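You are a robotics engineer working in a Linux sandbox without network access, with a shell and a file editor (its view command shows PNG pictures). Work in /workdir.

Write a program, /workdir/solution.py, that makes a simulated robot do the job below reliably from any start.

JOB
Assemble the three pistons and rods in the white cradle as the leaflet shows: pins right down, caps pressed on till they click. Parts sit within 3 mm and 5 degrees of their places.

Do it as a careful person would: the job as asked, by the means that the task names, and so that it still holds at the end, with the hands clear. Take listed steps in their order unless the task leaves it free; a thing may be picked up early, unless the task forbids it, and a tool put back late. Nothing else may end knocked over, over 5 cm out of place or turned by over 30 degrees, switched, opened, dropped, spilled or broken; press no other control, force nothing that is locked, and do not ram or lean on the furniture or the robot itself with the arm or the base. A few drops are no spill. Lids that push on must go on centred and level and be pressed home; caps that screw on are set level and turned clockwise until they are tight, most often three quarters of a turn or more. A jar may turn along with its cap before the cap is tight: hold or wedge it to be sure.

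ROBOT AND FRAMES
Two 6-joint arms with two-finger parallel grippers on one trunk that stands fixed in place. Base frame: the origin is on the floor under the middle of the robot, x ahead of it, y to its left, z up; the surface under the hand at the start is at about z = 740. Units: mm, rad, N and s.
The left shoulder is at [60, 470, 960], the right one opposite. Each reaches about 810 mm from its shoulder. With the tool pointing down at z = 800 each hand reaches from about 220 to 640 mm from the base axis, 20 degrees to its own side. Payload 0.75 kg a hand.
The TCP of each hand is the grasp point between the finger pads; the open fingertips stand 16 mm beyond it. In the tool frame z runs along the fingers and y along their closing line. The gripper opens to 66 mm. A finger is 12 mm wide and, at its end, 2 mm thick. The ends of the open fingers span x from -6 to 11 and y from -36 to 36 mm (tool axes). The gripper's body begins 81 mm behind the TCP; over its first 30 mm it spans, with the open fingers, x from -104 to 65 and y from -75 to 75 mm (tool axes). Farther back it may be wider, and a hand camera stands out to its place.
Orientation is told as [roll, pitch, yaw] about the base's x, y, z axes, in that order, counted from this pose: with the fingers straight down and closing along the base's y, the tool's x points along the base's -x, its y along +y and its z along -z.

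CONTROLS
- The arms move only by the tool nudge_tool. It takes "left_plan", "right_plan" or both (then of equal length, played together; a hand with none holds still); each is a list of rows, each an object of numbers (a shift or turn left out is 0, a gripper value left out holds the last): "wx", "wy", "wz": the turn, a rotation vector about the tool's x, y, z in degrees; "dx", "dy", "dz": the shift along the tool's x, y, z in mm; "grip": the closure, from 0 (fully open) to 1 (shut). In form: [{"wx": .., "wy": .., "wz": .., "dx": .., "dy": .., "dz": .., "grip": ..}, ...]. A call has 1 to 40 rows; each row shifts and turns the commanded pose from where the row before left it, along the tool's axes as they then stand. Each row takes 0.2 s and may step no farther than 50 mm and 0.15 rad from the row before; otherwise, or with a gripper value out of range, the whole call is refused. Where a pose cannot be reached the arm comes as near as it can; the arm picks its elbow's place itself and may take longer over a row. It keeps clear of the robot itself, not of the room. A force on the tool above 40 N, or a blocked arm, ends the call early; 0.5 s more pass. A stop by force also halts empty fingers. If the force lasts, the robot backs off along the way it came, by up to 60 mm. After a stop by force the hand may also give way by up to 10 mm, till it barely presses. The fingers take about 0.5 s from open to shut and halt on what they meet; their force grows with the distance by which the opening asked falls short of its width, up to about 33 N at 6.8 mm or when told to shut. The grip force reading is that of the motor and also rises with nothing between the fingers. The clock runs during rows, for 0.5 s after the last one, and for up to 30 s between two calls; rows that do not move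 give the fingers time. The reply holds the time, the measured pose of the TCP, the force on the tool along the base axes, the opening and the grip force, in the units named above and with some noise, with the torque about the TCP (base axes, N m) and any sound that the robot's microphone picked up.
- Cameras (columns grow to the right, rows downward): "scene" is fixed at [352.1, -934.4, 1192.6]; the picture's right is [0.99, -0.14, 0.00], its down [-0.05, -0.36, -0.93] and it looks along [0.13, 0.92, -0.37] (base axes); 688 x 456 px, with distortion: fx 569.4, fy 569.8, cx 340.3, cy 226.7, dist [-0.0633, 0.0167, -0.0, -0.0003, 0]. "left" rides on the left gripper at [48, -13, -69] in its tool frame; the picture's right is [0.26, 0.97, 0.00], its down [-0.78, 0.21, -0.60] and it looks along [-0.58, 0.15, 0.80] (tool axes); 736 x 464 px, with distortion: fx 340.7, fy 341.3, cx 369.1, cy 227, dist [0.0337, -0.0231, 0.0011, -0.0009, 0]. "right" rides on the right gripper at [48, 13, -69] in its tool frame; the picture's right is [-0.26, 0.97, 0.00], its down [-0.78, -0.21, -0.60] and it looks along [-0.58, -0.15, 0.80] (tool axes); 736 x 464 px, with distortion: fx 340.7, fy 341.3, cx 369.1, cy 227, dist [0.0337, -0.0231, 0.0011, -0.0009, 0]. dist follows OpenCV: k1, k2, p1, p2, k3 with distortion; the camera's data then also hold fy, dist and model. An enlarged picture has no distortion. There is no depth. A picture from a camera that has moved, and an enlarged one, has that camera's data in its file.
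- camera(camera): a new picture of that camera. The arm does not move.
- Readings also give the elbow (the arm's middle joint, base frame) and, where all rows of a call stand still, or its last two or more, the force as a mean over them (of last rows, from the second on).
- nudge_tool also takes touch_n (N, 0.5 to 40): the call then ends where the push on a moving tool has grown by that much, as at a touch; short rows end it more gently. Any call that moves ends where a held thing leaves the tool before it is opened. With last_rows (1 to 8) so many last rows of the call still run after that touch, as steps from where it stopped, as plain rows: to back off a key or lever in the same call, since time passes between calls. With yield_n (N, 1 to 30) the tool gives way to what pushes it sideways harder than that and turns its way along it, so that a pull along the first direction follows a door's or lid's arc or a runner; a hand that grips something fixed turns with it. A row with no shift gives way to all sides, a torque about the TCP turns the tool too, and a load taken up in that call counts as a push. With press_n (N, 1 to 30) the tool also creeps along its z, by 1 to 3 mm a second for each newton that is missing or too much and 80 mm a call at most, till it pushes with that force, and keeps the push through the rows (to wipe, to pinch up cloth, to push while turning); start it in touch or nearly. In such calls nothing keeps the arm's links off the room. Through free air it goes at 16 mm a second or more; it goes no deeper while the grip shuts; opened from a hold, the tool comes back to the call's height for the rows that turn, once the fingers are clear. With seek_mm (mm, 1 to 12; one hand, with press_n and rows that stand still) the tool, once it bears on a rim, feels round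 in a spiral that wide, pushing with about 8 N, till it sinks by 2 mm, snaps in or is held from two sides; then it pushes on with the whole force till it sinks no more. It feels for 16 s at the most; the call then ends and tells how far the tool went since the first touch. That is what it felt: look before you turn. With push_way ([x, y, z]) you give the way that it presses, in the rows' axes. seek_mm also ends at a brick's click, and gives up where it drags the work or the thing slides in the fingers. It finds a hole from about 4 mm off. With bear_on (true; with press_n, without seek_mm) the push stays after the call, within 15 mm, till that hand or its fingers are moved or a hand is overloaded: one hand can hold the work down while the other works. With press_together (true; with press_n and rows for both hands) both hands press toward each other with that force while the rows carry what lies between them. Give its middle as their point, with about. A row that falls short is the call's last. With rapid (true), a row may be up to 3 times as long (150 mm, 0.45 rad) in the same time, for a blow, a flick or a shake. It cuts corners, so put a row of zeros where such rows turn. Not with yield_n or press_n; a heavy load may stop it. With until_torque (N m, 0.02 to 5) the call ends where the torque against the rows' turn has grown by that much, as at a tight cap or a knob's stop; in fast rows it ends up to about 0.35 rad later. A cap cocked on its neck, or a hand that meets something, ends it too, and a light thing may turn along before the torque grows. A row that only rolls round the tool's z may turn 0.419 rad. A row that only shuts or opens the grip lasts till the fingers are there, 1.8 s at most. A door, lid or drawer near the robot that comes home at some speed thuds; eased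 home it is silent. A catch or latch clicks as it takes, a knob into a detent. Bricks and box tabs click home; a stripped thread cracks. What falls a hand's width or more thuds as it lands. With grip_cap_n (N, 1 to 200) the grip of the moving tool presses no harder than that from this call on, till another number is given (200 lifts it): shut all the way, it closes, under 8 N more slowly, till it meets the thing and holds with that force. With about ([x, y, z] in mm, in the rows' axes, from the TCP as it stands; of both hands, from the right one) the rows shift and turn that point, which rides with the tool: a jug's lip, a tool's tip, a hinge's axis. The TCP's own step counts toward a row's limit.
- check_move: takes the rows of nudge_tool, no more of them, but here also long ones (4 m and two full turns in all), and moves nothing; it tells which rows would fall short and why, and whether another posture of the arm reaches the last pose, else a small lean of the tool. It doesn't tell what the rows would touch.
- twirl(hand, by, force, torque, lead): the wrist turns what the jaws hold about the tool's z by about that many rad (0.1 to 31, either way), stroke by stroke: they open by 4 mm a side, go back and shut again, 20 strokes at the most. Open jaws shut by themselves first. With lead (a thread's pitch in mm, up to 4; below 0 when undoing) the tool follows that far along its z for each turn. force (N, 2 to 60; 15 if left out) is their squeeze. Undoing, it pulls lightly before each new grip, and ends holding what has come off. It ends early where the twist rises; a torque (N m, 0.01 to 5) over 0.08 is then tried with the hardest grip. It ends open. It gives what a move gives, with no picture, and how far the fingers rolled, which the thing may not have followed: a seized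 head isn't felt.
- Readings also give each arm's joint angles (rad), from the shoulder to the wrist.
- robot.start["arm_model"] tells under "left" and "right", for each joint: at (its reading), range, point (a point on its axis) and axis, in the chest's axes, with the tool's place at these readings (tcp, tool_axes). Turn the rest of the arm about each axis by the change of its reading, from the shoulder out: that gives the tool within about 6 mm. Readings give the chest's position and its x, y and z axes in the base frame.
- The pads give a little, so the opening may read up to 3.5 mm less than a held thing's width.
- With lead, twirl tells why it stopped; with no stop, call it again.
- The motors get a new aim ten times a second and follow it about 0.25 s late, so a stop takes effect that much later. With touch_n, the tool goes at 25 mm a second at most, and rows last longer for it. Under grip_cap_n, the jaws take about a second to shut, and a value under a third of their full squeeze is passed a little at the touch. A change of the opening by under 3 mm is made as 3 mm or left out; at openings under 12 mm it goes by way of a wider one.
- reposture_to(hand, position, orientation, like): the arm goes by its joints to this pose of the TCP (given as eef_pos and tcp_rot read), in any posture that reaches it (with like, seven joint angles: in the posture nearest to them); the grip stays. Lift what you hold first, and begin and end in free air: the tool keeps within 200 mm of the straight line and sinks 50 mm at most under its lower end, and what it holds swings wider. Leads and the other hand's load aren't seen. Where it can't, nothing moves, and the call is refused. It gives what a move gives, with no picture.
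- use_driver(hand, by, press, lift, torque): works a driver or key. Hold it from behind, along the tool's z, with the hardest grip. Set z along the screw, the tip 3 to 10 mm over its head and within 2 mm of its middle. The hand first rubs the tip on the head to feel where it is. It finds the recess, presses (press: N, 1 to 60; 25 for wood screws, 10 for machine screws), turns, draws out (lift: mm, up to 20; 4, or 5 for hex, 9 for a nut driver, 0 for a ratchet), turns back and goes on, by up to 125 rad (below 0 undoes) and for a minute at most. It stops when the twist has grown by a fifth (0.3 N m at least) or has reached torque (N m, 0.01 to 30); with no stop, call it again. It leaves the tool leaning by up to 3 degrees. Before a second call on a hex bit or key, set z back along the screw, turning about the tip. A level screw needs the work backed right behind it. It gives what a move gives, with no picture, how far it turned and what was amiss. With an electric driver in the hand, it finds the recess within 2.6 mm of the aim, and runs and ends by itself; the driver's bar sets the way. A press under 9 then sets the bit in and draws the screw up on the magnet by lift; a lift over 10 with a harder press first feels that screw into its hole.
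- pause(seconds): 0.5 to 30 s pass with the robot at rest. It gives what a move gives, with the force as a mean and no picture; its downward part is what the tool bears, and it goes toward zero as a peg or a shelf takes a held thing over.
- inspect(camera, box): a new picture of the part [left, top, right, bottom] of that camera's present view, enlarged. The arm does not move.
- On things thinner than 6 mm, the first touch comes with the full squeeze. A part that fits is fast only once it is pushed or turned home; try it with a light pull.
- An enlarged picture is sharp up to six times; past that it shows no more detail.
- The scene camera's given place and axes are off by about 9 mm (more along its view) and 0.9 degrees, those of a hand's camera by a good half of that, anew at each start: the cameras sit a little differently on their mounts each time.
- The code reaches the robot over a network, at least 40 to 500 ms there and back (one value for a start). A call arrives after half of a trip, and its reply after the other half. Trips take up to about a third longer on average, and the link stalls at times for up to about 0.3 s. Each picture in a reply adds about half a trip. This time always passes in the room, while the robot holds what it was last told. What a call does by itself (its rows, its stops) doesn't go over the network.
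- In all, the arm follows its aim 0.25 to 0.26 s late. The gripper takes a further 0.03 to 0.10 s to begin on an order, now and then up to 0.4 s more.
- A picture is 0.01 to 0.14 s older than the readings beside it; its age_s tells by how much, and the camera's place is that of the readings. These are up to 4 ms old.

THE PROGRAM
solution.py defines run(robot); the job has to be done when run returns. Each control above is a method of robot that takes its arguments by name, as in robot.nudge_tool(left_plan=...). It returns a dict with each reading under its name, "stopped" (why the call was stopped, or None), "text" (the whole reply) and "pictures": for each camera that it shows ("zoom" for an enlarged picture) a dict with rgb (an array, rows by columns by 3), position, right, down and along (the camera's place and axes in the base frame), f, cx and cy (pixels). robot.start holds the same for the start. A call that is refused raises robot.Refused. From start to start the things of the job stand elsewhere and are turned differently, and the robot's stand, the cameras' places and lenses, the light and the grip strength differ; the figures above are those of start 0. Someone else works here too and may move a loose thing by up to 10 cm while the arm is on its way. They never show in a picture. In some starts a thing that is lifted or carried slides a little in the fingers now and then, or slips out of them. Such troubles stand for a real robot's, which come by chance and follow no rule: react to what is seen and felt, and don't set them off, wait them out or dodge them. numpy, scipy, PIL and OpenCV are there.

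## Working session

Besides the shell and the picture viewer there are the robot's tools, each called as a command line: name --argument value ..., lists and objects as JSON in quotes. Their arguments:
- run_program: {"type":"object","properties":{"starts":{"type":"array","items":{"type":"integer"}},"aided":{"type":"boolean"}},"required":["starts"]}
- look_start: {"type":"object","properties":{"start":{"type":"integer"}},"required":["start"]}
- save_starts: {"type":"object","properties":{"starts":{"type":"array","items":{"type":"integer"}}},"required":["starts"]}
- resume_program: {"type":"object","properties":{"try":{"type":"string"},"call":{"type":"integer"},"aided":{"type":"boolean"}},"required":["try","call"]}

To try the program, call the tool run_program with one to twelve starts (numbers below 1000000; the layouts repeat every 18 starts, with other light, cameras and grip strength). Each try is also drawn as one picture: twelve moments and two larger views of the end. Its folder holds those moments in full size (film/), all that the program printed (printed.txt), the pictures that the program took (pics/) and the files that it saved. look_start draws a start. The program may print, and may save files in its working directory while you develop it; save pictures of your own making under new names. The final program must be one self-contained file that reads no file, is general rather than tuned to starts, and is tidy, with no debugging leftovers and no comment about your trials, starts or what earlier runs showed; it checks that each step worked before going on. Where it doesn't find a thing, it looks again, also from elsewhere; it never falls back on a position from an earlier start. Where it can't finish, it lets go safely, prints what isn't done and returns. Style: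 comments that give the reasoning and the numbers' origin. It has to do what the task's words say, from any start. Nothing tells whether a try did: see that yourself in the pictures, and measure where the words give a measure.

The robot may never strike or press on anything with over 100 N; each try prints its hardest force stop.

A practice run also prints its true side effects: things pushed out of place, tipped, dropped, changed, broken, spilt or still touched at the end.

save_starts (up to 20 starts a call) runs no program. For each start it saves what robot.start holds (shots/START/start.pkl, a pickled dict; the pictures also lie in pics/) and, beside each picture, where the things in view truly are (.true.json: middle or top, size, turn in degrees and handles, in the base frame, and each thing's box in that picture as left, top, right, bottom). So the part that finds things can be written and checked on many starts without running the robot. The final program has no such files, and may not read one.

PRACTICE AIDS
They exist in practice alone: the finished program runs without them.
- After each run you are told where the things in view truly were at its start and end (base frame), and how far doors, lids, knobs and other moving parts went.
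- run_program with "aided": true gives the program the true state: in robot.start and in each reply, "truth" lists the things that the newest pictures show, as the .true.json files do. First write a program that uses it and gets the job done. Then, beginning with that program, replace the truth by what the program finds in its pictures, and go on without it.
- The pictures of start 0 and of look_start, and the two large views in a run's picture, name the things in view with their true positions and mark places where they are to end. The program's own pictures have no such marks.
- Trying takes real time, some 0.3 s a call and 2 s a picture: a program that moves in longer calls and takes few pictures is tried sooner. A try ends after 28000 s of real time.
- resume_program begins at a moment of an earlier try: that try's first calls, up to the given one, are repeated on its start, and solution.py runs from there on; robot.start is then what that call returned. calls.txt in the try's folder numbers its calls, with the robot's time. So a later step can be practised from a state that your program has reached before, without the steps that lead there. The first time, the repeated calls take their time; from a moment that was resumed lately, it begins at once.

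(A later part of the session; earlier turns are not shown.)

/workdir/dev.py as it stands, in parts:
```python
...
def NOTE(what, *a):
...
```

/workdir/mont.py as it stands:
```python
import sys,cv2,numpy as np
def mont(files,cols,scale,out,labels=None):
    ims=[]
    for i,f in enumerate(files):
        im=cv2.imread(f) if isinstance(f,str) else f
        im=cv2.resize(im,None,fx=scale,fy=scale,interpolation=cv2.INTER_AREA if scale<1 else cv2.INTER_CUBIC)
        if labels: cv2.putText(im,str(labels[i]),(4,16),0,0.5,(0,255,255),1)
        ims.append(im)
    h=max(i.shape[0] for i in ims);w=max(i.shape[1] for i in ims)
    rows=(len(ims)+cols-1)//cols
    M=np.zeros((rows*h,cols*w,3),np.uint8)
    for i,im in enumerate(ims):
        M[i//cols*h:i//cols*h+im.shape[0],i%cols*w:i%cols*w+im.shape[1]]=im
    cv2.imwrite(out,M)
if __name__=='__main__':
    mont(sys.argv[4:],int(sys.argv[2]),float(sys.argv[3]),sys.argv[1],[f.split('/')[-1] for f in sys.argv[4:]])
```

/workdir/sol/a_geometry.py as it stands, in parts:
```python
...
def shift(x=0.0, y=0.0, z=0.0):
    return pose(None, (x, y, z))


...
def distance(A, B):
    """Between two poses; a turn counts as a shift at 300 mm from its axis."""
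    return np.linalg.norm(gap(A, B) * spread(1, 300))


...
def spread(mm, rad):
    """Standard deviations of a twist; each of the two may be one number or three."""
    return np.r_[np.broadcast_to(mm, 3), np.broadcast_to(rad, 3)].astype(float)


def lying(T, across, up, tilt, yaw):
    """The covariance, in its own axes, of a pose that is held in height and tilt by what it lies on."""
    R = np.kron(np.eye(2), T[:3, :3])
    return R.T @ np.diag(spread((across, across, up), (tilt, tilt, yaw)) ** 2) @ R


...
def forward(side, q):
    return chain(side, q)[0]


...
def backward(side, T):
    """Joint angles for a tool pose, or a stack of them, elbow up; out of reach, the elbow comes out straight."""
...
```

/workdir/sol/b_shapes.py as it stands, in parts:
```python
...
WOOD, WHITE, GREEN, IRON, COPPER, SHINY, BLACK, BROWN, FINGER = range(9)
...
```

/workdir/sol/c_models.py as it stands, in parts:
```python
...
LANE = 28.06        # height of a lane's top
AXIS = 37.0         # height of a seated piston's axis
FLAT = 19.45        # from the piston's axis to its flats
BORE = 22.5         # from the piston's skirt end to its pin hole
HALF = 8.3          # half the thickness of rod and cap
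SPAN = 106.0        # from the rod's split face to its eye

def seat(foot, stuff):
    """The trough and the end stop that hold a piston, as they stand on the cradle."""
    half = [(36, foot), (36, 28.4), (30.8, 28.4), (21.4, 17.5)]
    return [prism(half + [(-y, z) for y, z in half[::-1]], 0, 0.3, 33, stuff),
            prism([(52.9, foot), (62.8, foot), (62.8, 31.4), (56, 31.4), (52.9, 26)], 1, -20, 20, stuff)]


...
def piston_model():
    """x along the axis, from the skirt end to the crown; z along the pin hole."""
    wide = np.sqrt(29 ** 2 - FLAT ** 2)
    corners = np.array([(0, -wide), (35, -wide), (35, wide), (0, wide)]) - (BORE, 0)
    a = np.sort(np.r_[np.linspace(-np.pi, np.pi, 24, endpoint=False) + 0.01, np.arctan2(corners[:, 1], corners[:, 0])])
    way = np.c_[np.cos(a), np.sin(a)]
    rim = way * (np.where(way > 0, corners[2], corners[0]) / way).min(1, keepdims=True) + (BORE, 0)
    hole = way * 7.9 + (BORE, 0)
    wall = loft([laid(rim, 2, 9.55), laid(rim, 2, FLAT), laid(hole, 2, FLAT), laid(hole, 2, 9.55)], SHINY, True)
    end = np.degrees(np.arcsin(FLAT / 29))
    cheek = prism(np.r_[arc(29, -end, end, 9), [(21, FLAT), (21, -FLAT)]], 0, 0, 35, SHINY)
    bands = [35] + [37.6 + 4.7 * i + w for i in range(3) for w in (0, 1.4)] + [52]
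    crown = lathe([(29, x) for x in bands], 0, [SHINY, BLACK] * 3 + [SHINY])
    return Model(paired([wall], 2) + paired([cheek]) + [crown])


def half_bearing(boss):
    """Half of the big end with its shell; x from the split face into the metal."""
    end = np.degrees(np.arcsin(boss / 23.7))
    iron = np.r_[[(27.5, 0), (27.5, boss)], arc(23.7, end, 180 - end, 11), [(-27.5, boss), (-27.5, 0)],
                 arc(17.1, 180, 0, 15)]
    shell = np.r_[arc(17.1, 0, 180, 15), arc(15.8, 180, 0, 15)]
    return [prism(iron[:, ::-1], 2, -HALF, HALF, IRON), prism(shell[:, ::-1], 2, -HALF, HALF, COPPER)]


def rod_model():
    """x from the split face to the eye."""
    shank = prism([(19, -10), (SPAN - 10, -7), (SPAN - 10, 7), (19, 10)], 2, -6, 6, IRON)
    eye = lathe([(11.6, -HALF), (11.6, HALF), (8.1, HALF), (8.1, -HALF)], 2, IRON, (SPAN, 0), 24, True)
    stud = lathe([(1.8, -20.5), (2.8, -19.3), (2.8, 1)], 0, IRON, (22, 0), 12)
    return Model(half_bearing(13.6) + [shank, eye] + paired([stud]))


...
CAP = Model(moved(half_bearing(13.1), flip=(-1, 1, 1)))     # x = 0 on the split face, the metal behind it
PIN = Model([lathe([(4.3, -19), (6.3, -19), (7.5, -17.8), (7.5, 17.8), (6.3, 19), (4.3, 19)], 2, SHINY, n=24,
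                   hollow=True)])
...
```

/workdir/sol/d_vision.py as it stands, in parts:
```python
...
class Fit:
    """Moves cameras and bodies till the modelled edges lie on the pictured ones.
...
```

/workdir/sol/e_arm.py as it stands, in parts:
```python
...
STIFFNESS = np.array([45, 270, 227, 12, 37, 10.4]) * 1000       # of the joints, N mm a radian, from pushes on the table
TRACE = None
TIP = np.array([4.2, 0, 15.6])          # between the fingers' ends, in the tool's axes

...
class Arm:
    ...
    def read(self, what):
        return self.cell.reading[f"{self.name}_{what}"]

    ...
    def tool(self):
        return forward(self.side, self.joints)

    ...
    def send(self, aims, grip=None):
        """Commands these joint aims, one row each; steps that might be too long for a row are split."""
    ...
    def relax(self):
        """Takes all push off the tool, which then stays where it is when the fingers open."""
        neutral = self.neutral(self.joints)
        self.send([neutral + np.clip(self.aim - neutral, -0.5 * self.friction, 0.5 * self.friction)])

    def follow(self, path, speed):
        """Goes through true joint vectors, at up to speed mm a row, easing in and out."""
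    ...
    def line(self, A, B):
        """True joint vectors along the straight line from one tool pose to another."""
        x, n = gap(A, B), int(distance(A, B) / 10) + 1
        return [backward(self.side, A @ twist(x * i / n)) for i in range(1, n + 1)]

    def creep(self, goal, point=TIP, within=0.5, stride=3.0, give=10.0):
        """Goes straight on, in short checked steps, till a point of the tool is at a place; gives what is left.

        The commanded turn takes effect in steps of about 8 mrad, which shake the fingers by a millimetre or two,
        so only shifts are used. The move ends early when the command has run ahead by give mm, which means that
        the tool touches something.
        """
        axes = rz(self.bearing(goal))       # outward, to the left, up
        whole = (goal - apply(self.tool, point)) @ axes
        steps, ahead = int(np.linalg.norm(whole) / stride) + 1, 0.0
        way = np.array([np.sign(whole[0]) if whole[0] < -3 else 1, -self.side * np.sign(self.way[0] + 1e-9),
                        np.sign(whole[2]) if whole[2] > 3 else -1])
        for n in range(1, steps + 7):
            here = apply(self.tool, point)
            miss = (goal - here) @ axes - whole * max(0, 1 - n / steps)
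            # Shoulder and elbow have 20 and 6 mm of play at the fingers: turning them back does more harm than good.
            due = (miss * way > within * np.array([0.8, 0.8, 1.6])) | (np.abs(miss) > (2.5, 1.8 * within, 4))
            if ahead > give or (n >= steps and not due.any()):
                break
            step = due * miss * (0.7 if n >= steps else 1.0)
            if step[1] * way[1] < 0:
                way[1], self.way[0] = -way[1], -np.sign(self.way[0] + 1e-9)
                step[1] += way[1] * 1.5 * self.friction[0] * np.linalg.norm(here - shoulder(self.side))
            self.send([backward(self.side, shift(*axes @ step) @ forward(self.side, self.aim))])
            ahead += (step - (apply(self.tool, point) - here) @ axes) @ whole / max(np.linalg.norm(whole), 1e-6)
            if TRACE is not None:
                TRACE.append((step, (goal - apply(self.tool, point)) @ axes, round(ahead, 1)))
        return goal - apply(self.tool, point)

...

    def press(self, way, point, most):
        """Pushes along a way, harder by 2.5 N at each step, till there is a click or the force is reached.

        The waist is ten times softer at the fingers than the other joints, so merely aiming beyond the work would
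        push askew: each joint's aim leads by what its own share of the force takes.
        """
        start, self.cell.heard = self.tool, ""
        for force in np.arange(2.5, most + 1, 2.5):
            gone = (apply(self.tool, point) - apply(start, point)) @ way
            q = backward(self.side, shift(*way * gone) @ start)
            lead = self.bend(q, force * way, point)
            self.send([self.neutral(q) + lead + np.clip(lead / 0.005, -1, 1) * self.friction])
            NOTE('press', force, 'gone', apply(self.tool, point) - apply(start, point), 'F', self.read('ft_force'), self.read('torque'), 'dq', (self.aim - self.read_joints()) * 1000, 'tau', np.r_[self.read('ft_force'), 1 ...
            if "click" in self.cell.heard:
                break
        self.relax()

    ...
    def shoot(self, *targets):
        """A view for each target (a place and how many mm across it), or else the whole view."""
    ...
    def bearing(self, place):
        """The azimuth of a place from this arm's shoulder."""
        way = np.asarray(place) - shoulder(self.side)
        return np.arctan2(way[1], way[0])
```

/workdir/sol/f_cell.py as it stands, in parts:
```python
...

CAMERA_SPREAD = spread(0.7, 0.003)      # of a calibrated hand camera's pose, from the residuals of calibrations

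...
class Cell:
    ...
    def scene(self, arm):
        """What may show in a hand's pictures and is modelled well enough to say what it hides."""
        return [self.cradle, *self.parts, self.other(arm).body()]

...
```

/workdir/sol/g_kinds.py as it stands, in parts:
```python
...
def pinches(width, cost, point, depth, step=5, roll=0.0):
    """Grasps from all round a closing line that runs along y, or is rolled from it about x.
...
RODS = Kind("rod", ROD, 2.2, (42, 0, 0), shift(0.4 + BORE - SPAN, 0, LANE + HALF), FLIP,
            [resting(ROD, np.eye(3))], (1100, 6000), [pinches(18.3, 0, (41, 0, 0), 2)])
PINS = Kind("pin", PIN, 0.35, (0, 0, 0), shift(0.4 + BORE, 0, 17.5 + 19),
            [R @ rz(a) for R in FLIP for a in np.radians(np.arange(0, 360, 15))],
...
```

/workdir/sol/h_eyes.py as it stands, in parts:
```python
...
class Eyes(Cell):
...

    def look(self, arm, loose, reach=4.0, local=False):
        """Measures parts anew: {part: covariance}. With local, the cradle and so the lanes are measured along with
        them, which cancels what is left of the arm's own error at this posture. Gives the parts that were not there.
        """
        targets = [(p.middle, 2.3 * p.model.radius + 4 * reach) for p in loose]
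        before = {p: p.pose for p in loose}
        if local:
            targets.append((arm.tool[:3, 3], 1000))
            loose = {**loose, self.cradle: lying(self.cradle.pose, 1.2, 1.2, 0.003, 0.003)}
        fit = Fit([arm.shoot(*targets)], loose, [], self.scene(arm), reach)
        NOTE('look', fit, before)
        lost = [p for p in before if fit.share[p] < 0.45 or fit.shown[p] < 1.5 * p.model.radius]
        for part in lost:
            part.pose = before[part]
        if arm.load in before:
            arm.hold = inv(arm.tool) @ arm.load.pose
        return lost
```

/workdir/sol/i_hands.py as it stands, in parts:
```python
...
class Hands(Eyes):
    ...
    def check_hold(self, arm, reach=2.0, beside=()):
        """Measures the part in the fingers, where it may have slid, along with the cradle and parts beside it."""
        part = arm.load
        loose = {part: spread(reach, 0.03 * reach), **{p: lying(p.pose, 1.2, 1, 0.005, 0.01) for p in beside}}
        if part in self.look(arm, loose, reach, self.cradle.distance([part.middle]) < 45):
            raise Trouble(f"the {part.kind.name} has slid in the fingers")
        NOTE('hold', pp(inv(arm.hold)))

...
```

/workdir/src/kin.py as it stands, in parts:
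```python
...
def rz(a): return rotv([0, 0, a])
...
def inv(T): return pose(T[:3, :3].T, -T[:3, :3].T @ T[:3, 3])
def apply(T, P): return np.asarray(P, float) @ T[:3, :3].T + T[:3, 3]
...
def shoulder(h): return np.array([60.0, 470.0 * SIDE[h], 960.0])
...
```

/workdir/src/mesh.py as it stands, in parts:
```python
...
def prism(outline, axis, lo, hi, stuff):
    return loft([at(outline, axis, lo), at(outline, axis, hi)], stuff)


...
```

View /workdir/start0/pics/000_scene.png

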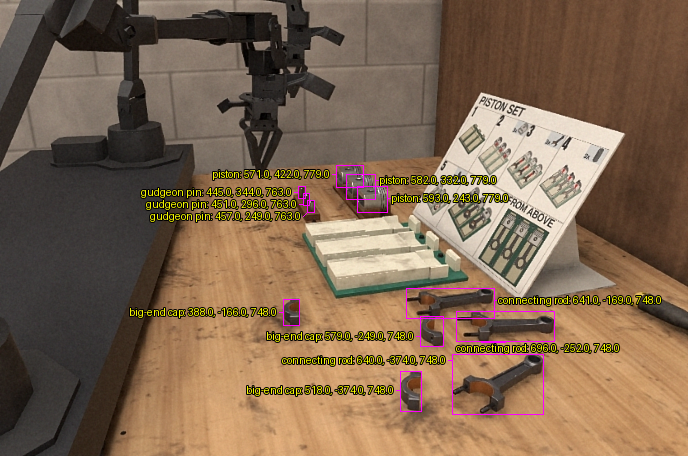

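```bash
cd /workdir && ls runs/026_start0 | head -80; cat runs/026_start0/log.txt | cut -c1-220 | head -90; cat shots/0/pics/000_scene.true.json 2>/dev/null | head -c 3000; ls shots/0 shots/0/pics
```

```text
calls.txt
ck_0230_taken.pkl
ck_0242_stop.pkl
ck_0255_taken.pkl
ck_0305_rod1.pkl
film
film.png
log.txt
look0221.pkl
look0230.pkl
look0232.pkl
look0242.pkl
look0246.pkl
look0255.pkl
look0258.pkl
look0271.pkl
look0293.pkl
look0305.pkl
look0308.pkl
o0221_look_0.jpg
o0230_look_0.jpg
o0232_look_0.jpg
o0242_look_0.jpg
o0246_look_0.jpg
o0255_look_0.jpg
o0258_look_0.jpg
o0258_look_1.jpg
o0271_look_0.jpg
o0271_look_1.jpg
o0293_look_0.jpg
o0293_look_1.jpg
o0305_look_0.jpg
o0305_look_1.jpg
o0305_look_2.jpg
o0308_look_0.jpg
pics
printed.txt
solution.py
[219] plan rod 1 0.65 right x 42 z -2 lean 30 roll  0 [-137.5   -0.    36.4] [0. 0. 0.]
[221] look rod share 0.66 shown 467 [ 584.6 -177.6  747.5] [-0.   0.1  5.7] moved [ 0.46  1.64 -0.49 -0.01 -0.02 -0.81] sd [0.78 0.27 1.   0.7  0.43 0.27]
[227] at grasp [ 0.79 -0.31 -0.01] [ 0.49  0.35 -0.34 -0.13  0.58 -0.06]
[228] shut 19.2 [ 0.3   0.23 -0.11 -0.13  0.58 -0.06]
[230] look rod share 0.77 shown 540 [ 587.3 -177.8  778.9] [-0.4 -0.7  6.4] moved [ 1.83 -0.49 -1.79 -0.47 -1.26  0.51] sd [0.17 0.1  0.17 0.47 0.25 0.21]
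[230] hold [36.3  0.  14.9] [179.5  28.7 179.2]
[230] checkpoint taken
[232] look cradle share 0.75 shown 856 [604.9  30.3 741.4] [-0.  -0.1  6.5] moved  sd [1.04 0.28 0.28 0.12 0.15 0.15]
[232] look rod share 0.78 shown 543 [467.9  12.8 797.6] [-0.2 -0.5  6.9] moved [ 0.21 -0.09 -0.21  0.34 -0.07  0.1 ] sd [0.17 0.11 0.17 0.54 0.25 0.21]
[232] hold [36.2  0.2 15. ] [179.9  28.7 179.3]
[238] lowered [ 0.27  0.65  0.03  0.06 -0.53  0.38]
[242] look rod share 0.81 shown 444 [469.5  15.2 776.7] [ 0.1 -0.7  6.8] moved [ 1.33  0.43 -0.26  0.03 -0.56  0.28] sd [0.4  0.15 0.47 0.76 0.34 0.19]
[242] checkpoint stop
[242] plan rod 1 1.06 left x 42 z  2 lean155 roll  0 [-82.5  88.2  36.4] [0. 0. 0.]
[246] look rod share 0.76 shown 552 [469.2  14.3 775.9] [-179.9   -0.7    6.8] moved [-0.43  0.8   0.77  0.02 -0.02  0.02] sd [0.22 0.17 0.82 0.67 0.74 0.18]
[252] at grasp [-0.1  -0.65  0.11] [ 0.19 -0.61  0.15  0.03 -0.3  -0.16]
[253] shut 19.2 [ 0.4  -0.07  0.25  0.15 -0.53 -0.16]
[255] look cradle share 0.88 shown 1619 [604.9  30.1 741. ] [ 0.1 -0.1  6.5] moved  sd [0.74 0.2  0.27 0.1  0.15 0.13]
[255] look rod share 0.81 shown 377 [472.3  15.9 808.7] [179.2  -2.3   7.2] moved [-0.11 -0.12 -0.86 -1.31  1.81 -0.21] sd [0.28 0.34 1.1  0.69 1.07 0.29]
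[255] hold [31.8  0.4 -8.7] [ 1.4 23.2  0.8]
[255] checkpoint taken
[258] look cradle share 0.92 shown 2029 [604.4  29.8 741.7] [ 0.1 -0.1  6.5] moved  sd [0.21 0.17 0.21 0.1  0.13 0.11]
[258] look rod share 0.83 shown 714 [474.3 102.2 801.3] [-179.8   -1.     6.5] moved [-0.06  0.13  0.19  0.15  0.13 -0.09] sd [0.18 0.22 0.79 0.47 0.77 0.19]
[258] look piston share 0.00 shown 0 [595.8 118.1 778.4] [-0.1 -0.3  6.4] moved [0. 0. 0. 0. 0. 0.] sd [1.2  1.2  1.   0.29 0.29 0.57]
[258] hold [31.9  0.3 -8.8] [ 1.3 23.1  0.8]
[269] lowered [ 2.25  0.67 -0.35 -0.73  1.    0.24]
[271] look cradle share 0.89 shown 1562 [604.4  29.5 741.4] [ 0.1 -0.   6.5] moved  sd [1.02 0.17 0.23 0.11 0.15 0.11]
[271] look rod share 0.81 shown 757 [473.5 103.6 778.3] [179.4  -1.4   6.2] moved [ 0.06 -0.13  0.09 -0.01  0.35  0.07] sd [0.2  0.23 0.76 0.5  0.75 0.2 ]
[271] look piston share 0.00 shown 0 [595.8 118.1 778.4] [-0.1 -0.3  6.4] moved [0. 0. 0. 0. 0. 0.] sd [1.2  1.2  1.   0.29 0.29 0.57]
[271] hold [31.9  0.4 -8.7] [ 1.3 22.7  0.7]
[271] rod [-39.72   1.09  -2.98  -0.76   1.36   0.34]
[291] rod [ 2.88  2.36 -3.12 -2.16  2.84  1.63]
[293] look cradle share 0.88 shown 1406 [605.1  29.4 741.1] [ 0.1 -0.   6.5] moved  sd [0.16 0.11 0.15 0.11 0.14 0.09]
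[293] look rod share 0.80 shown 704 [515.2 109.  776.4] [178.7  -2.4   5.5] moved [-0.6   0.47 -0.75  0.7  -0.45 -0.56] sd [0.21 0.27 0.84 0.56 0.91 0.25]
[293] look piston share 0.55 shown 350 [595.2 118.1 778.5] [-0.1 -0.3  6.4] moved [-0.63  0.05  0.03 -0.    0.01 -0.02] sd [0.17 0.22 0.43 0.28 0.25 0.28]
[293] hold [32.4  0.2 -8.2] [ 0.5 23.2  1. ]
[293] rod [ 2.92  1.83 -3.38 -1.39  2.43  1.05]
[299] rod [ 2.9   1.97 -7.38 -3.43  4.76  1.63]
[305] look cradle share 0.84 shown 4755 [604.7  29.5 741.6] [-0.  -0.   6.4] moved  sd [0.14 0.08 0.16 0.08 0.13 0.06]
[305] look rod share 0.73 shown 1387 [515.1 110.  776.3] [177.   -5.    5.4] moved [-0.32 -0.33  0.11  0.26  0.06 -0.51] sd [0.11 0.12 0.58 0.45 0.49 0.11]
[305] look piston share 0.56 shown 413 [595.  118.2 778.6] [-0.  -0.2  6.4] moved [-0.13  0.11  0.1   0.03  0.02  0.02] sd [0.28 0.21 0.64 0.52 0.41 0.36]
[305] placed [ 3.16  0.78 -1.64] [515.1 110.  776.3] [177.   -5.    5.4]
[305] checkpoint rod1
[305] plan rod -1 1.05 right x 42 z  2 lean160 roll  0 [-83.2 -89.8  36.4] [0. 0. 0.]
[308] look rod share 0.03 shown 538 [ 638.4 -250.2  748. ] [-180.     0.3   -6.5] moved [ 0.19 -1.27  0.01  0.    0.   -0.54] sd [1.27 1.13 1.48 0.85 0.86 1.31]
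{"time_s": 0.0, "things": [{"name": "piston", "centre": [571.0, 422.0, 779.0], "size": [58.0, 52.0, 58.0], "yaw": -83.0, "tilt": 0, "foot_top_z": [750.0, 808.0], "box": [336, 165, 363, 187]}, {"name": "connecting rod", "centre": [641.0, -169.0, 748.0], "size": [55.0, 17.0, 138.0], "yaw": -83.0, "tilt": 90, "foot_top_z": [740.0, 757.0], "box": [406, 288, 494, 318]}, {"name": "gudgeon pin", "centre": [445.0, 344.0, 763.0], "size": [15.0, 15.0, 38.0], "yaw": -83.0, "tilt": 0, "foot_top_z": [744.0, 781.0], "box": [298, 186, 305, 198]}, {"name": "piston", "centre": [582.0, 332.0, 779.0], "size": [58.0, 52.0, 58.0], "yaw": -83.0, "tilt": 0, "foot_top_z": [750.0, 808.0], "box": [346, 174, 375, 199]}, {"name": "connecting rod", "centre": [696.0, -252.0, 748.0], "size": [55.0, 17.0, 138.0], "yaw": -97.0, "tilt": 90, "foot_top_z": [740.0, 757.0], "box": [456, 311, 554, 341]}, {"name": "gudgeon pin", "centre": [451.0, 296.0, 763.0], "size": [15.0, 15.0, 38.0], "yaw": -83.0, "tilt": 0, "foot_top_z": [744.0, 781.0], "box": [303, 193, 309, 205]}, {"name": "piston", "centre": [593.0, 243.0, 779.0], "size": [58.0, 52.0, 58.0], "yaw": -83.0, "tilt": 0, "foot_top_z": [750.0, 808.0], "box": [357, 186, 387, 212]}, {"name": "connecting rod", "centre": [640.0, -374.0, 748.0], "size": [55.0, 17.0, 138.0], "yaw": -62.0, "tilt": 90, "foot_top_z": [740.0, 757.0], "box": [452, 354, 543, 414]}, {"name": "gudgeon pin", "centre": [457.0, 249.0, 763.0], "size": [15.0, 15.0, 38.0], "yaw": -83.0, "tilt": 0, "foot_top_z": [744.0, 781.0], "box": [307, 200, 314, 212]}, {"name": "big-end cap", "centre": [388.0, -166.0, 748.0], "size": [55.0, 17.0, 23.0], "yaw": -94.0, "tilt": 90, "foot_top_z": [740.0, 757.0], "box": [283, 299, 299, 325]}, {"name": "big-end cap", "centre": [579.0, -249.0, 748.0], "size": [55.0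, 17.0, 23.0], "yaw": -90.0, "tilt": 90, "foot_top_z": [740.0, 757.0], "box": [420, 316, 443, 346]}, {"name": "big-end cap", "centre": [518.0, -374.0, 748.0], "size": [55.0, 17.0, 23.0], "yaw": -107.0, "tilt": 90, "foot_top_z": [740.0, 757.0], "box": [400, 371, 421, 411]}]}shots/0:
pics
start.pkl

shots/0/pics:
000_left.json
000_left.png
000_left.true.json
000_right.json
000_right.png
000_right.true.json
000_scene.json
000_scene.png
000_scene.true.json
```

```bash
cd /workdir && python3 mont.py /tmp/m.jpg 3 0.7 runs/026_start0/o0271_look_0.jpg runs/026_start0/o0293_look_0.jpg runs/026_start0/o0293_look_1.jpg runs/026_start0/o0305_look_0.jpg runs/026_start0/o0305_look_1.jpg runs/026_start0/o0305_look_2.jpg; cat runs/026_start0/printed.txt | tail -20
```

```text
[305] 100.82217836380005
Traceback (most recent call last):
  File "solution.py", line 1515, in run
    cell.install(kind,lane); checkpoint(cell,f'{kind.name}{lane}'); print(NCALL,time.time()-t0)
    ~~~~~~~~~~~~^^^^^^^^^^^
  File "solution.py", line 1434, in install
    self.take(arm, part, grasp)
    ~~~~~~~~~^^^^^^^^^^^^^^^^^^
  File "solution.py", line 1299, in take
    raise Trouble(f"the {part.kind.name} is not where it was")
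<run_path>.Trouble: the rod is not where it was
```

View /tmp/m.jpg

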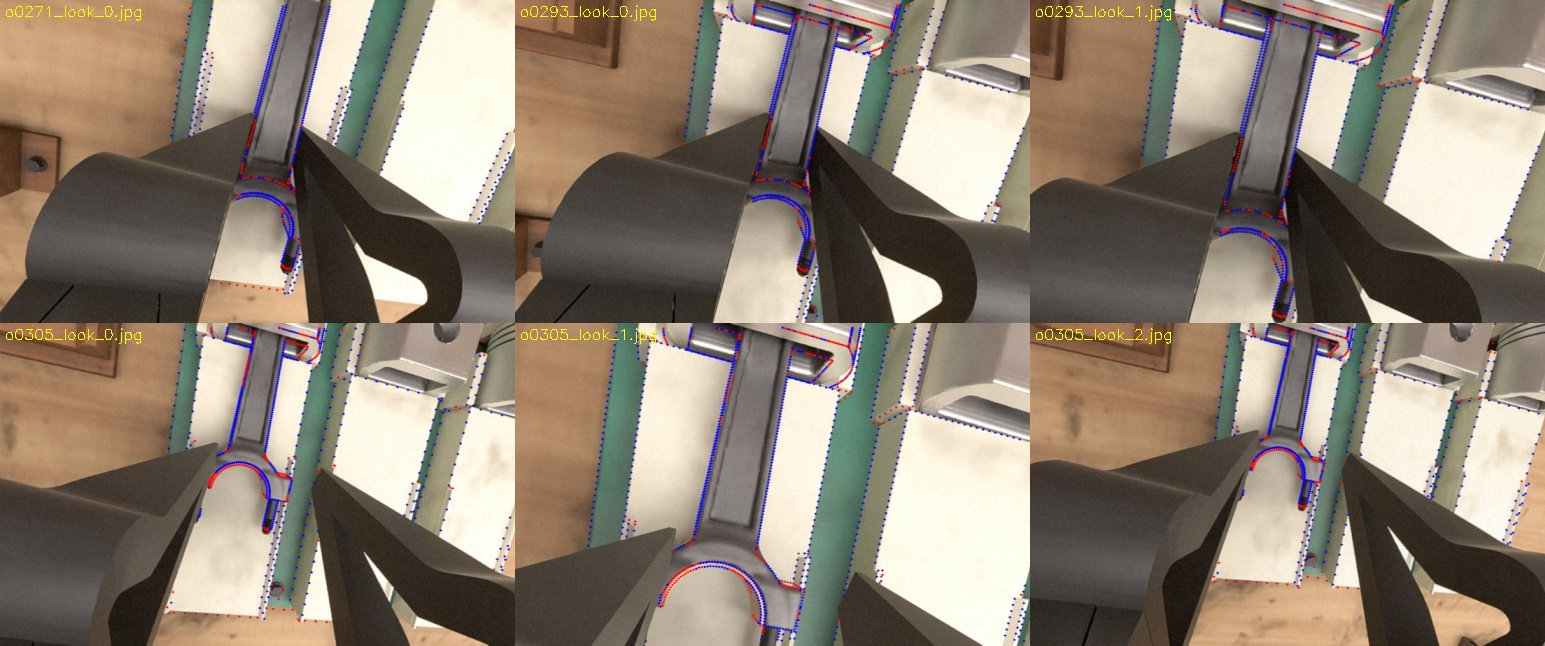

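```bash
cd /workdir && cp -r sol sol_bak1 && python3 - <<'E'
import re
def sub(f,a,b,n=1):
    s=open(f).read(); assert s.count(a)>=1,(f,a); open(f,'w').write(s.replace(a,b) if n==0 else s.replace(a,b,n))
f='sol/c_models.py'
sub(f,'AXIS = 37.0 ','AXIS = 37.4 ');sub(f,'FLAT = 19.45 ','FLAT = 19.8  ');sub(f,'BORE = 22.5 ','BORE = 22.0 ');sub(f,'SPAN = 106.0','SPAN = 105.3')
sub(f,'[(0, -wide), (35, -wide), (35, wide), (0, wide)]','[(0, -wide), (34.6, -wide), (34.6, wide), (0, wide)]')
sub(f,'way * 7.9','way * 8.1');sub(f,'0, 0, 35, SHINY','0, 0, 34.6, SHINY')
sub(f,'[35] + [37.6 + 4.7 * i + w for i in range(3) for w in (0, 1.4)] + [52]','[34.6] + [37.55 + 4.78 * i + w for i in range(3) for w in (0, 1.4)] + [51.7]')
sub(f,'23.7','23.4',0);sub(f,'27.5','27.25',0);sub(f,'17.1','16.7',0);sub(f,'15.8','15.5',0)
sub(f,'prism(iron[:, ::-1], 2, -HALF, HALF, IRON)','prism(iron[:, ::-1], 2, -8.1, 8.1, IRON)')
sub(f,'2, -6, 6, IRON','2, -5.8, 5.8, IRON')
sub(f,'[(11.6, -HALF), (11.6, HALF), (8.1, HALF), (8.1, -HALF)]','[(11.6, -8), (11.6, 8), (8.2, 8), (8.2, -8)]')
sub(f,'[(1.8, -20.5), (2.8, -19.3), (2.8, 1)], 0, IRON, (22, 0)','[(1.8, -20.8), (2.75, -19.6), (2.75, 1)], 0, IRON, (21.8, 0)')
sub(f,'half_bearing(13.6)','half_bearing(13.4)');sub(f,'(4.3, -19)','(4, -19)');sub(f,'(4.3, 19)','(4, 19)')
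sub(f,'[(52.9, foot), (62.8, foot), (62.8, 31.4), (56, 31.4), (52.9, 26)]','[(53.2, foot), (62.8, foot), (62.8, 31.4), (56, 31.4), (53.2, 26)]')

f='sol/e_arm.py'
s=open(f).read()
a=s.index('    def creep(');b=s.index('    def press(')
s=s[:a]+'''    def creep(self, left, within=0.5, stride=3.0, give=10.0):
        """Goes straight on, in short checked steps, till nothing is left of the way that the function left tells.

        The commanded turn takes effect in steps of about 8 mrad, which shake the fingers by a millimetre or two,
        so only shifts are used. The move ends early when the command has run ahead by give mm, which means that
        the tool touches something.
        """
        place = self.tool[:3, 3]
        axes = rz(self.bearing(place))      # outward, to the left, up
        whole = left() @ axes
        steps, ahead = int(np.linalg.norm(whole) / stride) + 1, 0.0
        way = np.array([np.sign(whole[0]) if whole[0] < -3 else 1, -self.side * np.sign(self.way[0] + 1e-9),
                        np.sign(whole[2]) if whole[2] > 3 else -1])
        for n in range(1, steps + 7):
            before = left() @ axes
            miss = before - whole * max(0, 1 - n / steps)
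            # Shoulder and elbow have 20 and 6 mm of play at the fingers: turning them back does more harm than good.
            due = (miss * way > within * np.array([0.8, 0.8, 1.6])) | (np.abs(miss) > (2.5, 1.8 * within, 4))
            if ahead > give or (n >= steps and not due.any()):
                break
            step = due * miss * (0.7 if n >= steps else 1.0)
            if step[1] * way[1] < 0:
                way[1], self.way[0] = -way[1], -np.sign(self.way[0] + 1e-9)
                step[1] += way[1] * 1.5 * self.friction[0] * np.linalg.norm(place - shoulder(self.side))
            self.send([backward(self.side, shift(*axes @ step) @ forward(self.side, self.aim))])
            ahead += (step - before + left() @ axes) @ whole / max(np.linalg.norm(whole), 1e-6)
            NOTE('  creep', step, left() @ axes, round(ahead, 1))
        return left()

    def towards(self, place, point=TIP):
        """For creep: the way that a point of the tool still has to a place."""
        return lambda: place - apply(self.tool, point)

    def descend(self, goal, point=TIP, within=0.5):
        """Comes down on a pose steeply from the near side, so that no joint has to turn back on the last stretch."""
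        axes = rz(self.bearing(goal[:3, 3]))
        side = np.sign((self.tool[:3, 3] - goal[:3, 3]) @ axes[:, 1] + 1e-9)
        far, near = (shift(*axes @ (-r, t * side, z)) @ goal for r, t, z in ((8, 6, 18), (3, 2.5, 9)))
        self.follow(self.line(self.tool, far) + self.line(far, near), 12)
        return self.creep(self.towards(apply(goal, point), point), within)

'''+s[b:]
s=s.replace("TRACE = None\n","")
s=s.replace('''        self.send([neutral + np.clip(self.aim - neutral, -0.5 * self.friction, 0.5 * self.friction)])
''','''        if (np.abs(self.aim - neutral) > self.friction + 0.01).any():
            self.send([neutral + np.clip(self.aim - neutral, -0.5 * self.friction, 0.5 * self.friction)])
''')
open(f,'w').write(s)

f='sol/g_kinds.py'
sub(f,"[pinches(18.3, 0, (41, 0, 0), 2)])","""
            # Leaning towards the eye, the camera also shows the piston that the rod goes into.
            [[(G, width, 0.25 * abs(G[0, 2] - 0.3)) for G, width, _ in pinches(19, 0, (41, 0, 0), 2) if G[2, 2] < 0]])""")
sub(f,"(1100, 6000), \n","(1100, 6000),\n")

f='sol/h_eyes.py'
s=open(f).read()
a=s.index('    def look(')
s=s[:a]+'''    def look(self, arm, loose, reach=4.0):
        """Measures parts anew, {part: covariance}; gives those that were not there.

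        Near the cradle they are measured against it. All that lies there is then set where this camera sees it,
        which cancels what is left of the arm's own error at this posture.
        """
        before = {p: p.pose for p in loose}
        near = [p for p in self.parts if self.cradle.distance([p.middle]) < 60]
        local = any(p in near for p in loose)
        shot = arm.shoot(*[(p.middle, 2.3 * p.model.radius + 4 * reach) for p in loose],
                         *[(arm.tool[:3, 3], 1000)] * local)
        fit = Fit([shot], {**loose, shot: CAMERA_SPREAD} if local else loose, [self.cradle] * local, self.scene(arm), reach)
        NOTE('look', fit, before)
        lost = [p for p in loose if fit.share[p] < 0.45 or fit.shown[p] < 1.5 * p.model.radius]
        for part in lost:
            part.pose = before[part]
        back = arm.tool @ arm.mount @ inv(shot.pose)
        for body in {self.cradle, *near, *loose}:
            body.pose = back @ body.pose
        if arm.load in loose:
            arm.hold = inv(arm.tool) @ arm.load.pose
        return lost


'''
open(f,'w').write(s)
sub('sol/f_cell.py','CAMERA_SPREAD = spread(0.7, 0.003) ','CAMERA_SPREAD = spread(1.2, 0.005) ')
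f='sol/i_hands.py'
sub(f,'''        loose = {part: spread(reach, 0.03 * reach), **{p: lying(p.pose, 1.2, 1, 0.005, 0.01) for p in beside}}
        if part in self.look(arm, loose, reach, self.cradle.distance([part.middle]) < 45):''','''        loose = {part: spread(reach, 0.03 * reach), **{p: lying(p.pose, 0.8, 0.2, 0.003, 0.006) for p in beside}}
        if part in self.look(arm, loose, reach):''')
E
sed -n 25,45p sol/g_kinds.py; cat runs/024_start0/log.txt | grep -v rec | cut -c1-200 | head -70
```

```text
    def __init__(self, kind, at):
        super().__init__(kind.model, at)
        self.kind, self.lane = kind, None


def resting(model, R):
    """The model turned so, its middle over the origin and its lowest point on z = 0."""
    T = pose(R) @ shift(*-model.middle)
    return shift(z=-apply(T, model.tris.reshape(-1, 3))[:, 2].min()) @ T


FLIP = [np.eye(3), rx(np.pi)]
QUARTER = np.pi / 2
# On a level top a piston tips back from its crown on to the edge of its skirt.
TIPPED = ry(-np.arctan2(29 - FLAT, 35))

PISTONS = Kind("piston", PISTON, 2.3, (31, 0, 0), shift(0.4, 0, AXIS), FLIP,
               [shift(-26, 0, AXIS + 2)] + [resting(PISTON, R) for R in (TIPPED, rx(QUARTER), rx(1.1), rx(-1.1),
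                                                                         ry(QUARTER), ry(-QUARTER))], (900, 6000),
               [pinches(58, abs(x - 34) / 200 + abs(roll) / 3 + (7 - depth) / 40, (x, 0, 0), depth, 4, roll)
                for x in (6, 16, 30, 43) for roll in (-0.26, -0.13, 0, 0.13, 0.26) for depth in (7, 4)])
[69] plan piston 0 0.24 left x 45 z -7 lean 20 roll  0 [-157.1    0.    46.8] [  0.  -15.3   0. ]
[71] look piston share 0.74 shown 1021 [561.2 235.8 778.7] [-0.1  0.1  6.3] moved [ 0.19  0.06 -0.36 -0.07  0.06  0.08] sd [0.22 0.16 0.32 0.51 0.4  0.31]
[76] at grasp [-1.19  0.44 -1.04] [-1.45 -0.61 -0.58 -0.2   0.11 -0.13]
[77] shut 57.0 [-1.45 -0.61 -0.58 -0.08  0.11 -0.13]
[79] look piston share 0.74 shown 953 [562.3 235.6 815.6] [-0.4  0.8  6.3] moved [-0.85  0.05 -0.99 -0.29  0.7  -0.12] sd [0.14 0.14 0.16 0.45 0.23 0.3 ]
[79] hold [44.7 -0.  11.1] [ 179.7   20.7 -180. ]
[79] checkpoint taken
[81] look piston share 0.82 shown 952 [449.9   9.5 813.9] [  0.2 -17.1   5.8] moved [-0.24  0.1  -0.47  0.07 -1.01 -0.3 ] sd [0.12 0.1  0.13 0.46 0.22 0.27]
[81] hold [45.2  0.1 10.7] [ 179.8   19.7 -179.7]
[92] lowered [ 1.95 -0.47 -1.61 -1.43 -2.2  -0.18]
[96] look piston share 0.73 shown 994 [450.2  11.6 788.6] [ -0.3 -15.5   5.6] moved [ 1.51 -0.72  0.73 -0.53 -0.2  -0.73] sd [0.26 0.19 0.38 0.59 0.52 0.33]
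[96] checkpoint stop
[96] plan piston 0 0.36 left x  9 z -2 lean 52 roll -7 [ 0.4  0.  45. ] [0. 0. 0.]
[98] look piston share 0.74 shown 882 [450.2  11.4 788.8] [ -0.3 -15.4   6.1] moved [ 0.02 -0.2   0.15  0.18  0.06  0.5 ] sd [0.35 0.14 0.16 0.37 0.24 0.35]
[104] at grasp [-0.08  0.06  0.07] [-0.08 -0.08  0.14 -0.1   0.44  0.04]
[105] shut 57.0 [-0.18 -0.51  0.28  0.11  0.47  0.13]
[107] look piston share 0.83 shown 426 [451.7   9.3 826.2] [  0.5 -15.8   4.8] moved [-0.39 -0.05 -0.29  0.39 -0.24 -0.2 ] sd [0.32 0.17 0.08 0.34 0.3  0.49]
[107] hold [-0.1  1.5 10.6] [-167.5   51.1 -169.9]
[107] checkpoint taken
[110] look cradle share 0.70 shown 1712 [604.4  29.5 741. ] [ 0.1 -0.1  6.3] moved  sd [0.22 0.11 0.13 0.1  0.13 0.1 ]
[110] look piston share 0.83 shown 857 [606.7  32.  809.8] [ 1.3 -0.6  6.7] moved [ 0.48 -0.31 -0.09  0.14 -0.29  0.61] sd [0.23 0.11 0.06 0.26 0.24 0.35]
[110] hold [-0.5  1.8 10.7] [-167.3   50.8 -170.4]
[115] over [ 1.34  0.41  4.88  0.84 -0.39 -0.41]
[124] down [ 0.72  1.95 -6.26  1.86  0.34 -1.31]
[129] look cradle share 0.80 shown 2097 [604.8  29.4 740.8] [ 0.1 -0.1  6.4] moved  sd [0.23 0.07 0.09 0.07 0.11 0.09]
[129] look piston share 0.73 shown 1771 [604.2  30.2 778.4] [ 0.3 -0.1  5.8] moved [-0.4   0.7   0.45  0.22 -0.09 -0.56] sd [0.38 0.11 0.13 0.33 0.18 0.28]
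[129] placed [-0.73  0.85  0.65  0.22 -0.02 -0.67]
[129] checkpoint piston0
[129] plan piston 1 0.84 left x 47 z -6 lean 32 roll  0 [ 0.4 90.  37. ] [0. 0. 0.]
[131] look piston share 0.77 shown 958 [551.7 325.2 778.3] [-0.1 -0.1  6.4] moved [ 0.67 -0.74 -0.49 -0.05  0.01  0.18] sd [0.24 0.14 0.24 0.47 0.25 0.32]
[137] at grasp [-1.75  0.89 -0.29] [-1.55 -1.09  0.62 -0.07  0.04 -0.07]
[138] shut 57.0 [-2.23  0.52  1.05 -0.13 -0.02 -0.26]
[140] look piston share 0.70 shown 946 [554.8 325.9 815.8] [-0.2 -0.2  6.2] moved [-1.29  0.45 -0.14  0.14  0.15 -0.61] sd [0.16 0.16 0.11 0.43 0.18 0.33]
[140] hold [43.3  0.   9.8] [-179.8   32.2 -179.3]
[140] checkpoint taken
[143] look cradle share 0.59 shown 259 [604.8  29.5 740.6] [ 0.1 -0.1  6.4] moved  sd [0.26 0.14 0.33 0.16 0.16 0.16]
[143] look piston share 0.71 shown 1873 [592.  118.8 807.7] [ 0.7 -0.6  5.6] moved [-0.64  0.12 -0.21 -0.12 -0.57 -0.31] sd [0.12 0.1  0.09 0.32 0.17 0.23]
[143] hold [44.   0.1  9.5] [-180.    31.6 -179.1]
[151] over [ 1.14 -0.13 10.55  0.23 -0.09 -0.18]
[157] down [ 1.39 -1.51  0.93 -0.02 -0.38 -0.45]
[162] look cradle share 0.67 shown 520 [604.1  29.3 740.6] [ 0.1 -0.1  6.5] moved  sd [0.25 0.1  0.3  0.14 0.14 0.13]
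[162] look piston share 0.74 shown 1922 [595.8 118.1 778.4] [-0.1 -0.3  6.4] moved [ 0.68 -0.88  0.88 -0.15 -0.16 -0.05] sd [0.22 0.09 0.21 0.4  0.25 0.24]
[162] placed [ 1.48 -0.75  0.71 -0.14 -0.14 -0.12]
[162] checkpoint piston1
[162] plan piston -1 0.61 left x 45 z -7 lean 16 roll  0 [-157.1   -0.    46.8] [  0.  -15.3  -0. ]
[164] look piston share 0.76 shown 973 [541.1 414.7 778.5] [ 0.  -0.1  6.2] moved [ 0.25 -0.36 -0.38  0.03 -0.08 -0.08] sd [0.2  0.15 0.3  0.53 0.41 0.32]
[171] at grasp [-0.89  0.1  -0.9 ] [-1.05 -0.17 -0.64  0.1  -0.16  0.04]
[172] shut 57.0 [-2.18 -0.41 -0.3   0.19 -0.45 -0.07]
[174] look piston share 0.71 shown 945 [544.  414.7 815.3] [-2.   0.3  6.9] moved [-0.85 -0.5  -0.48 -1.57  0.92  0.77] sd [0.14 0.14 0.18 0.52 0.27 0.29]
[174] hold [45.4 -0.4 10.6] [178.3  16.9 178.8]
[174] checkpoint taken
[176] look piston share 0.83 shown 946 [446.5  12.2 811.6] [  1.5 -16.1   5.4] moved [-0.27  0.16 -0.2   0.88 -0.52 -0.42] sd [0.12 0.12 0.14 0.63 0.23 0.28]
[176] hold [45.7 -0.  10.4] [179.3  16.4 179.5]
[184] lowered [ 2.46 -2.01 -0.36 -0.81 -1.02 -0.08]
[188] look piston share 0.63 shown 881 [446.7   8.8 787.1] [  0.5 -15.9   5.9] moved [-1.5  -2.42  0.46  0.23 -0.48 -0.58] sd [0.36 0.26 0.5  0.71 0.61 0.45]
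[188] checkpoint stop
[188] plan piston -1 0.92 right x 36 z -4 lean 56 roll  0 [  0.4 -90.   41. ] [0. 0. 0.]
[191] look piston share 0.58 shown 901 [450.3   9.8 788.9] [  0.3 -15.7   6.2] moved [ 4.09  0.65  0.7  -0.05  0.23  0.35] sd [0.3  0.14 0.12 0.33 0.22 0.41]
[197] at grasp [-0.2  -1.   -1.09] [-1.3   0.99 -0.   -0.08  0.62 -0.45]
[198] shut 57.2 [-1.84  0.51  1.33 -0.04  0.53 -0.33]
[200] look piston share 0.85 shown 395 [454.5  10.7 824.4] [  0.1 -15.9   7.2] moved [-0.84 -0.03 -1.65  0.36 -0.06  0.23] sd [0.16 0.18 0.07 0.33 0.35 0.54]
[200] hold [26.1 -0.   9.9] [-179.4   55.9 -179.7]
[200] checkpoint taken
[202] look piston share 0.89 shown 398 [618.6 -61.1 814. ] [-0.3 -0.8  6.8] moved [ 0.4   0.1  -0.02  0.04 -0.18 -0.35] sd [0.16 0.18 0.08 0.34 0.39 0.63]
[202] hold [25.7  0.   9.9] [-179.3   55.8 -179.3]
[209] over [ 1.36 -0.35  7.44 -0.62 -0.42  0.61]
[214] down [ 1.04 -0.05 -3.25 -0.51 -0.53  0.55]
[219] look cradle share 0.85 shown 138 [604.9  30.3 740.9] [ 0.  -0.1  6.5] moved  sd [0.5  0.21 0.39 0.17 0.17 0.17]
[219] look piston share 0.73 shown 1642 [615.  -59.8 778.9] [ 0.1 -0.1  6.6] moved [0.44 0.3  1.25 0.07 0.06 0.1 ] sd [0.31 0.12 0.12 0.26 0.16 0.27]
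[219] placed [-0.55 -0.65  1.02  0.1   0.05  0.06]
```

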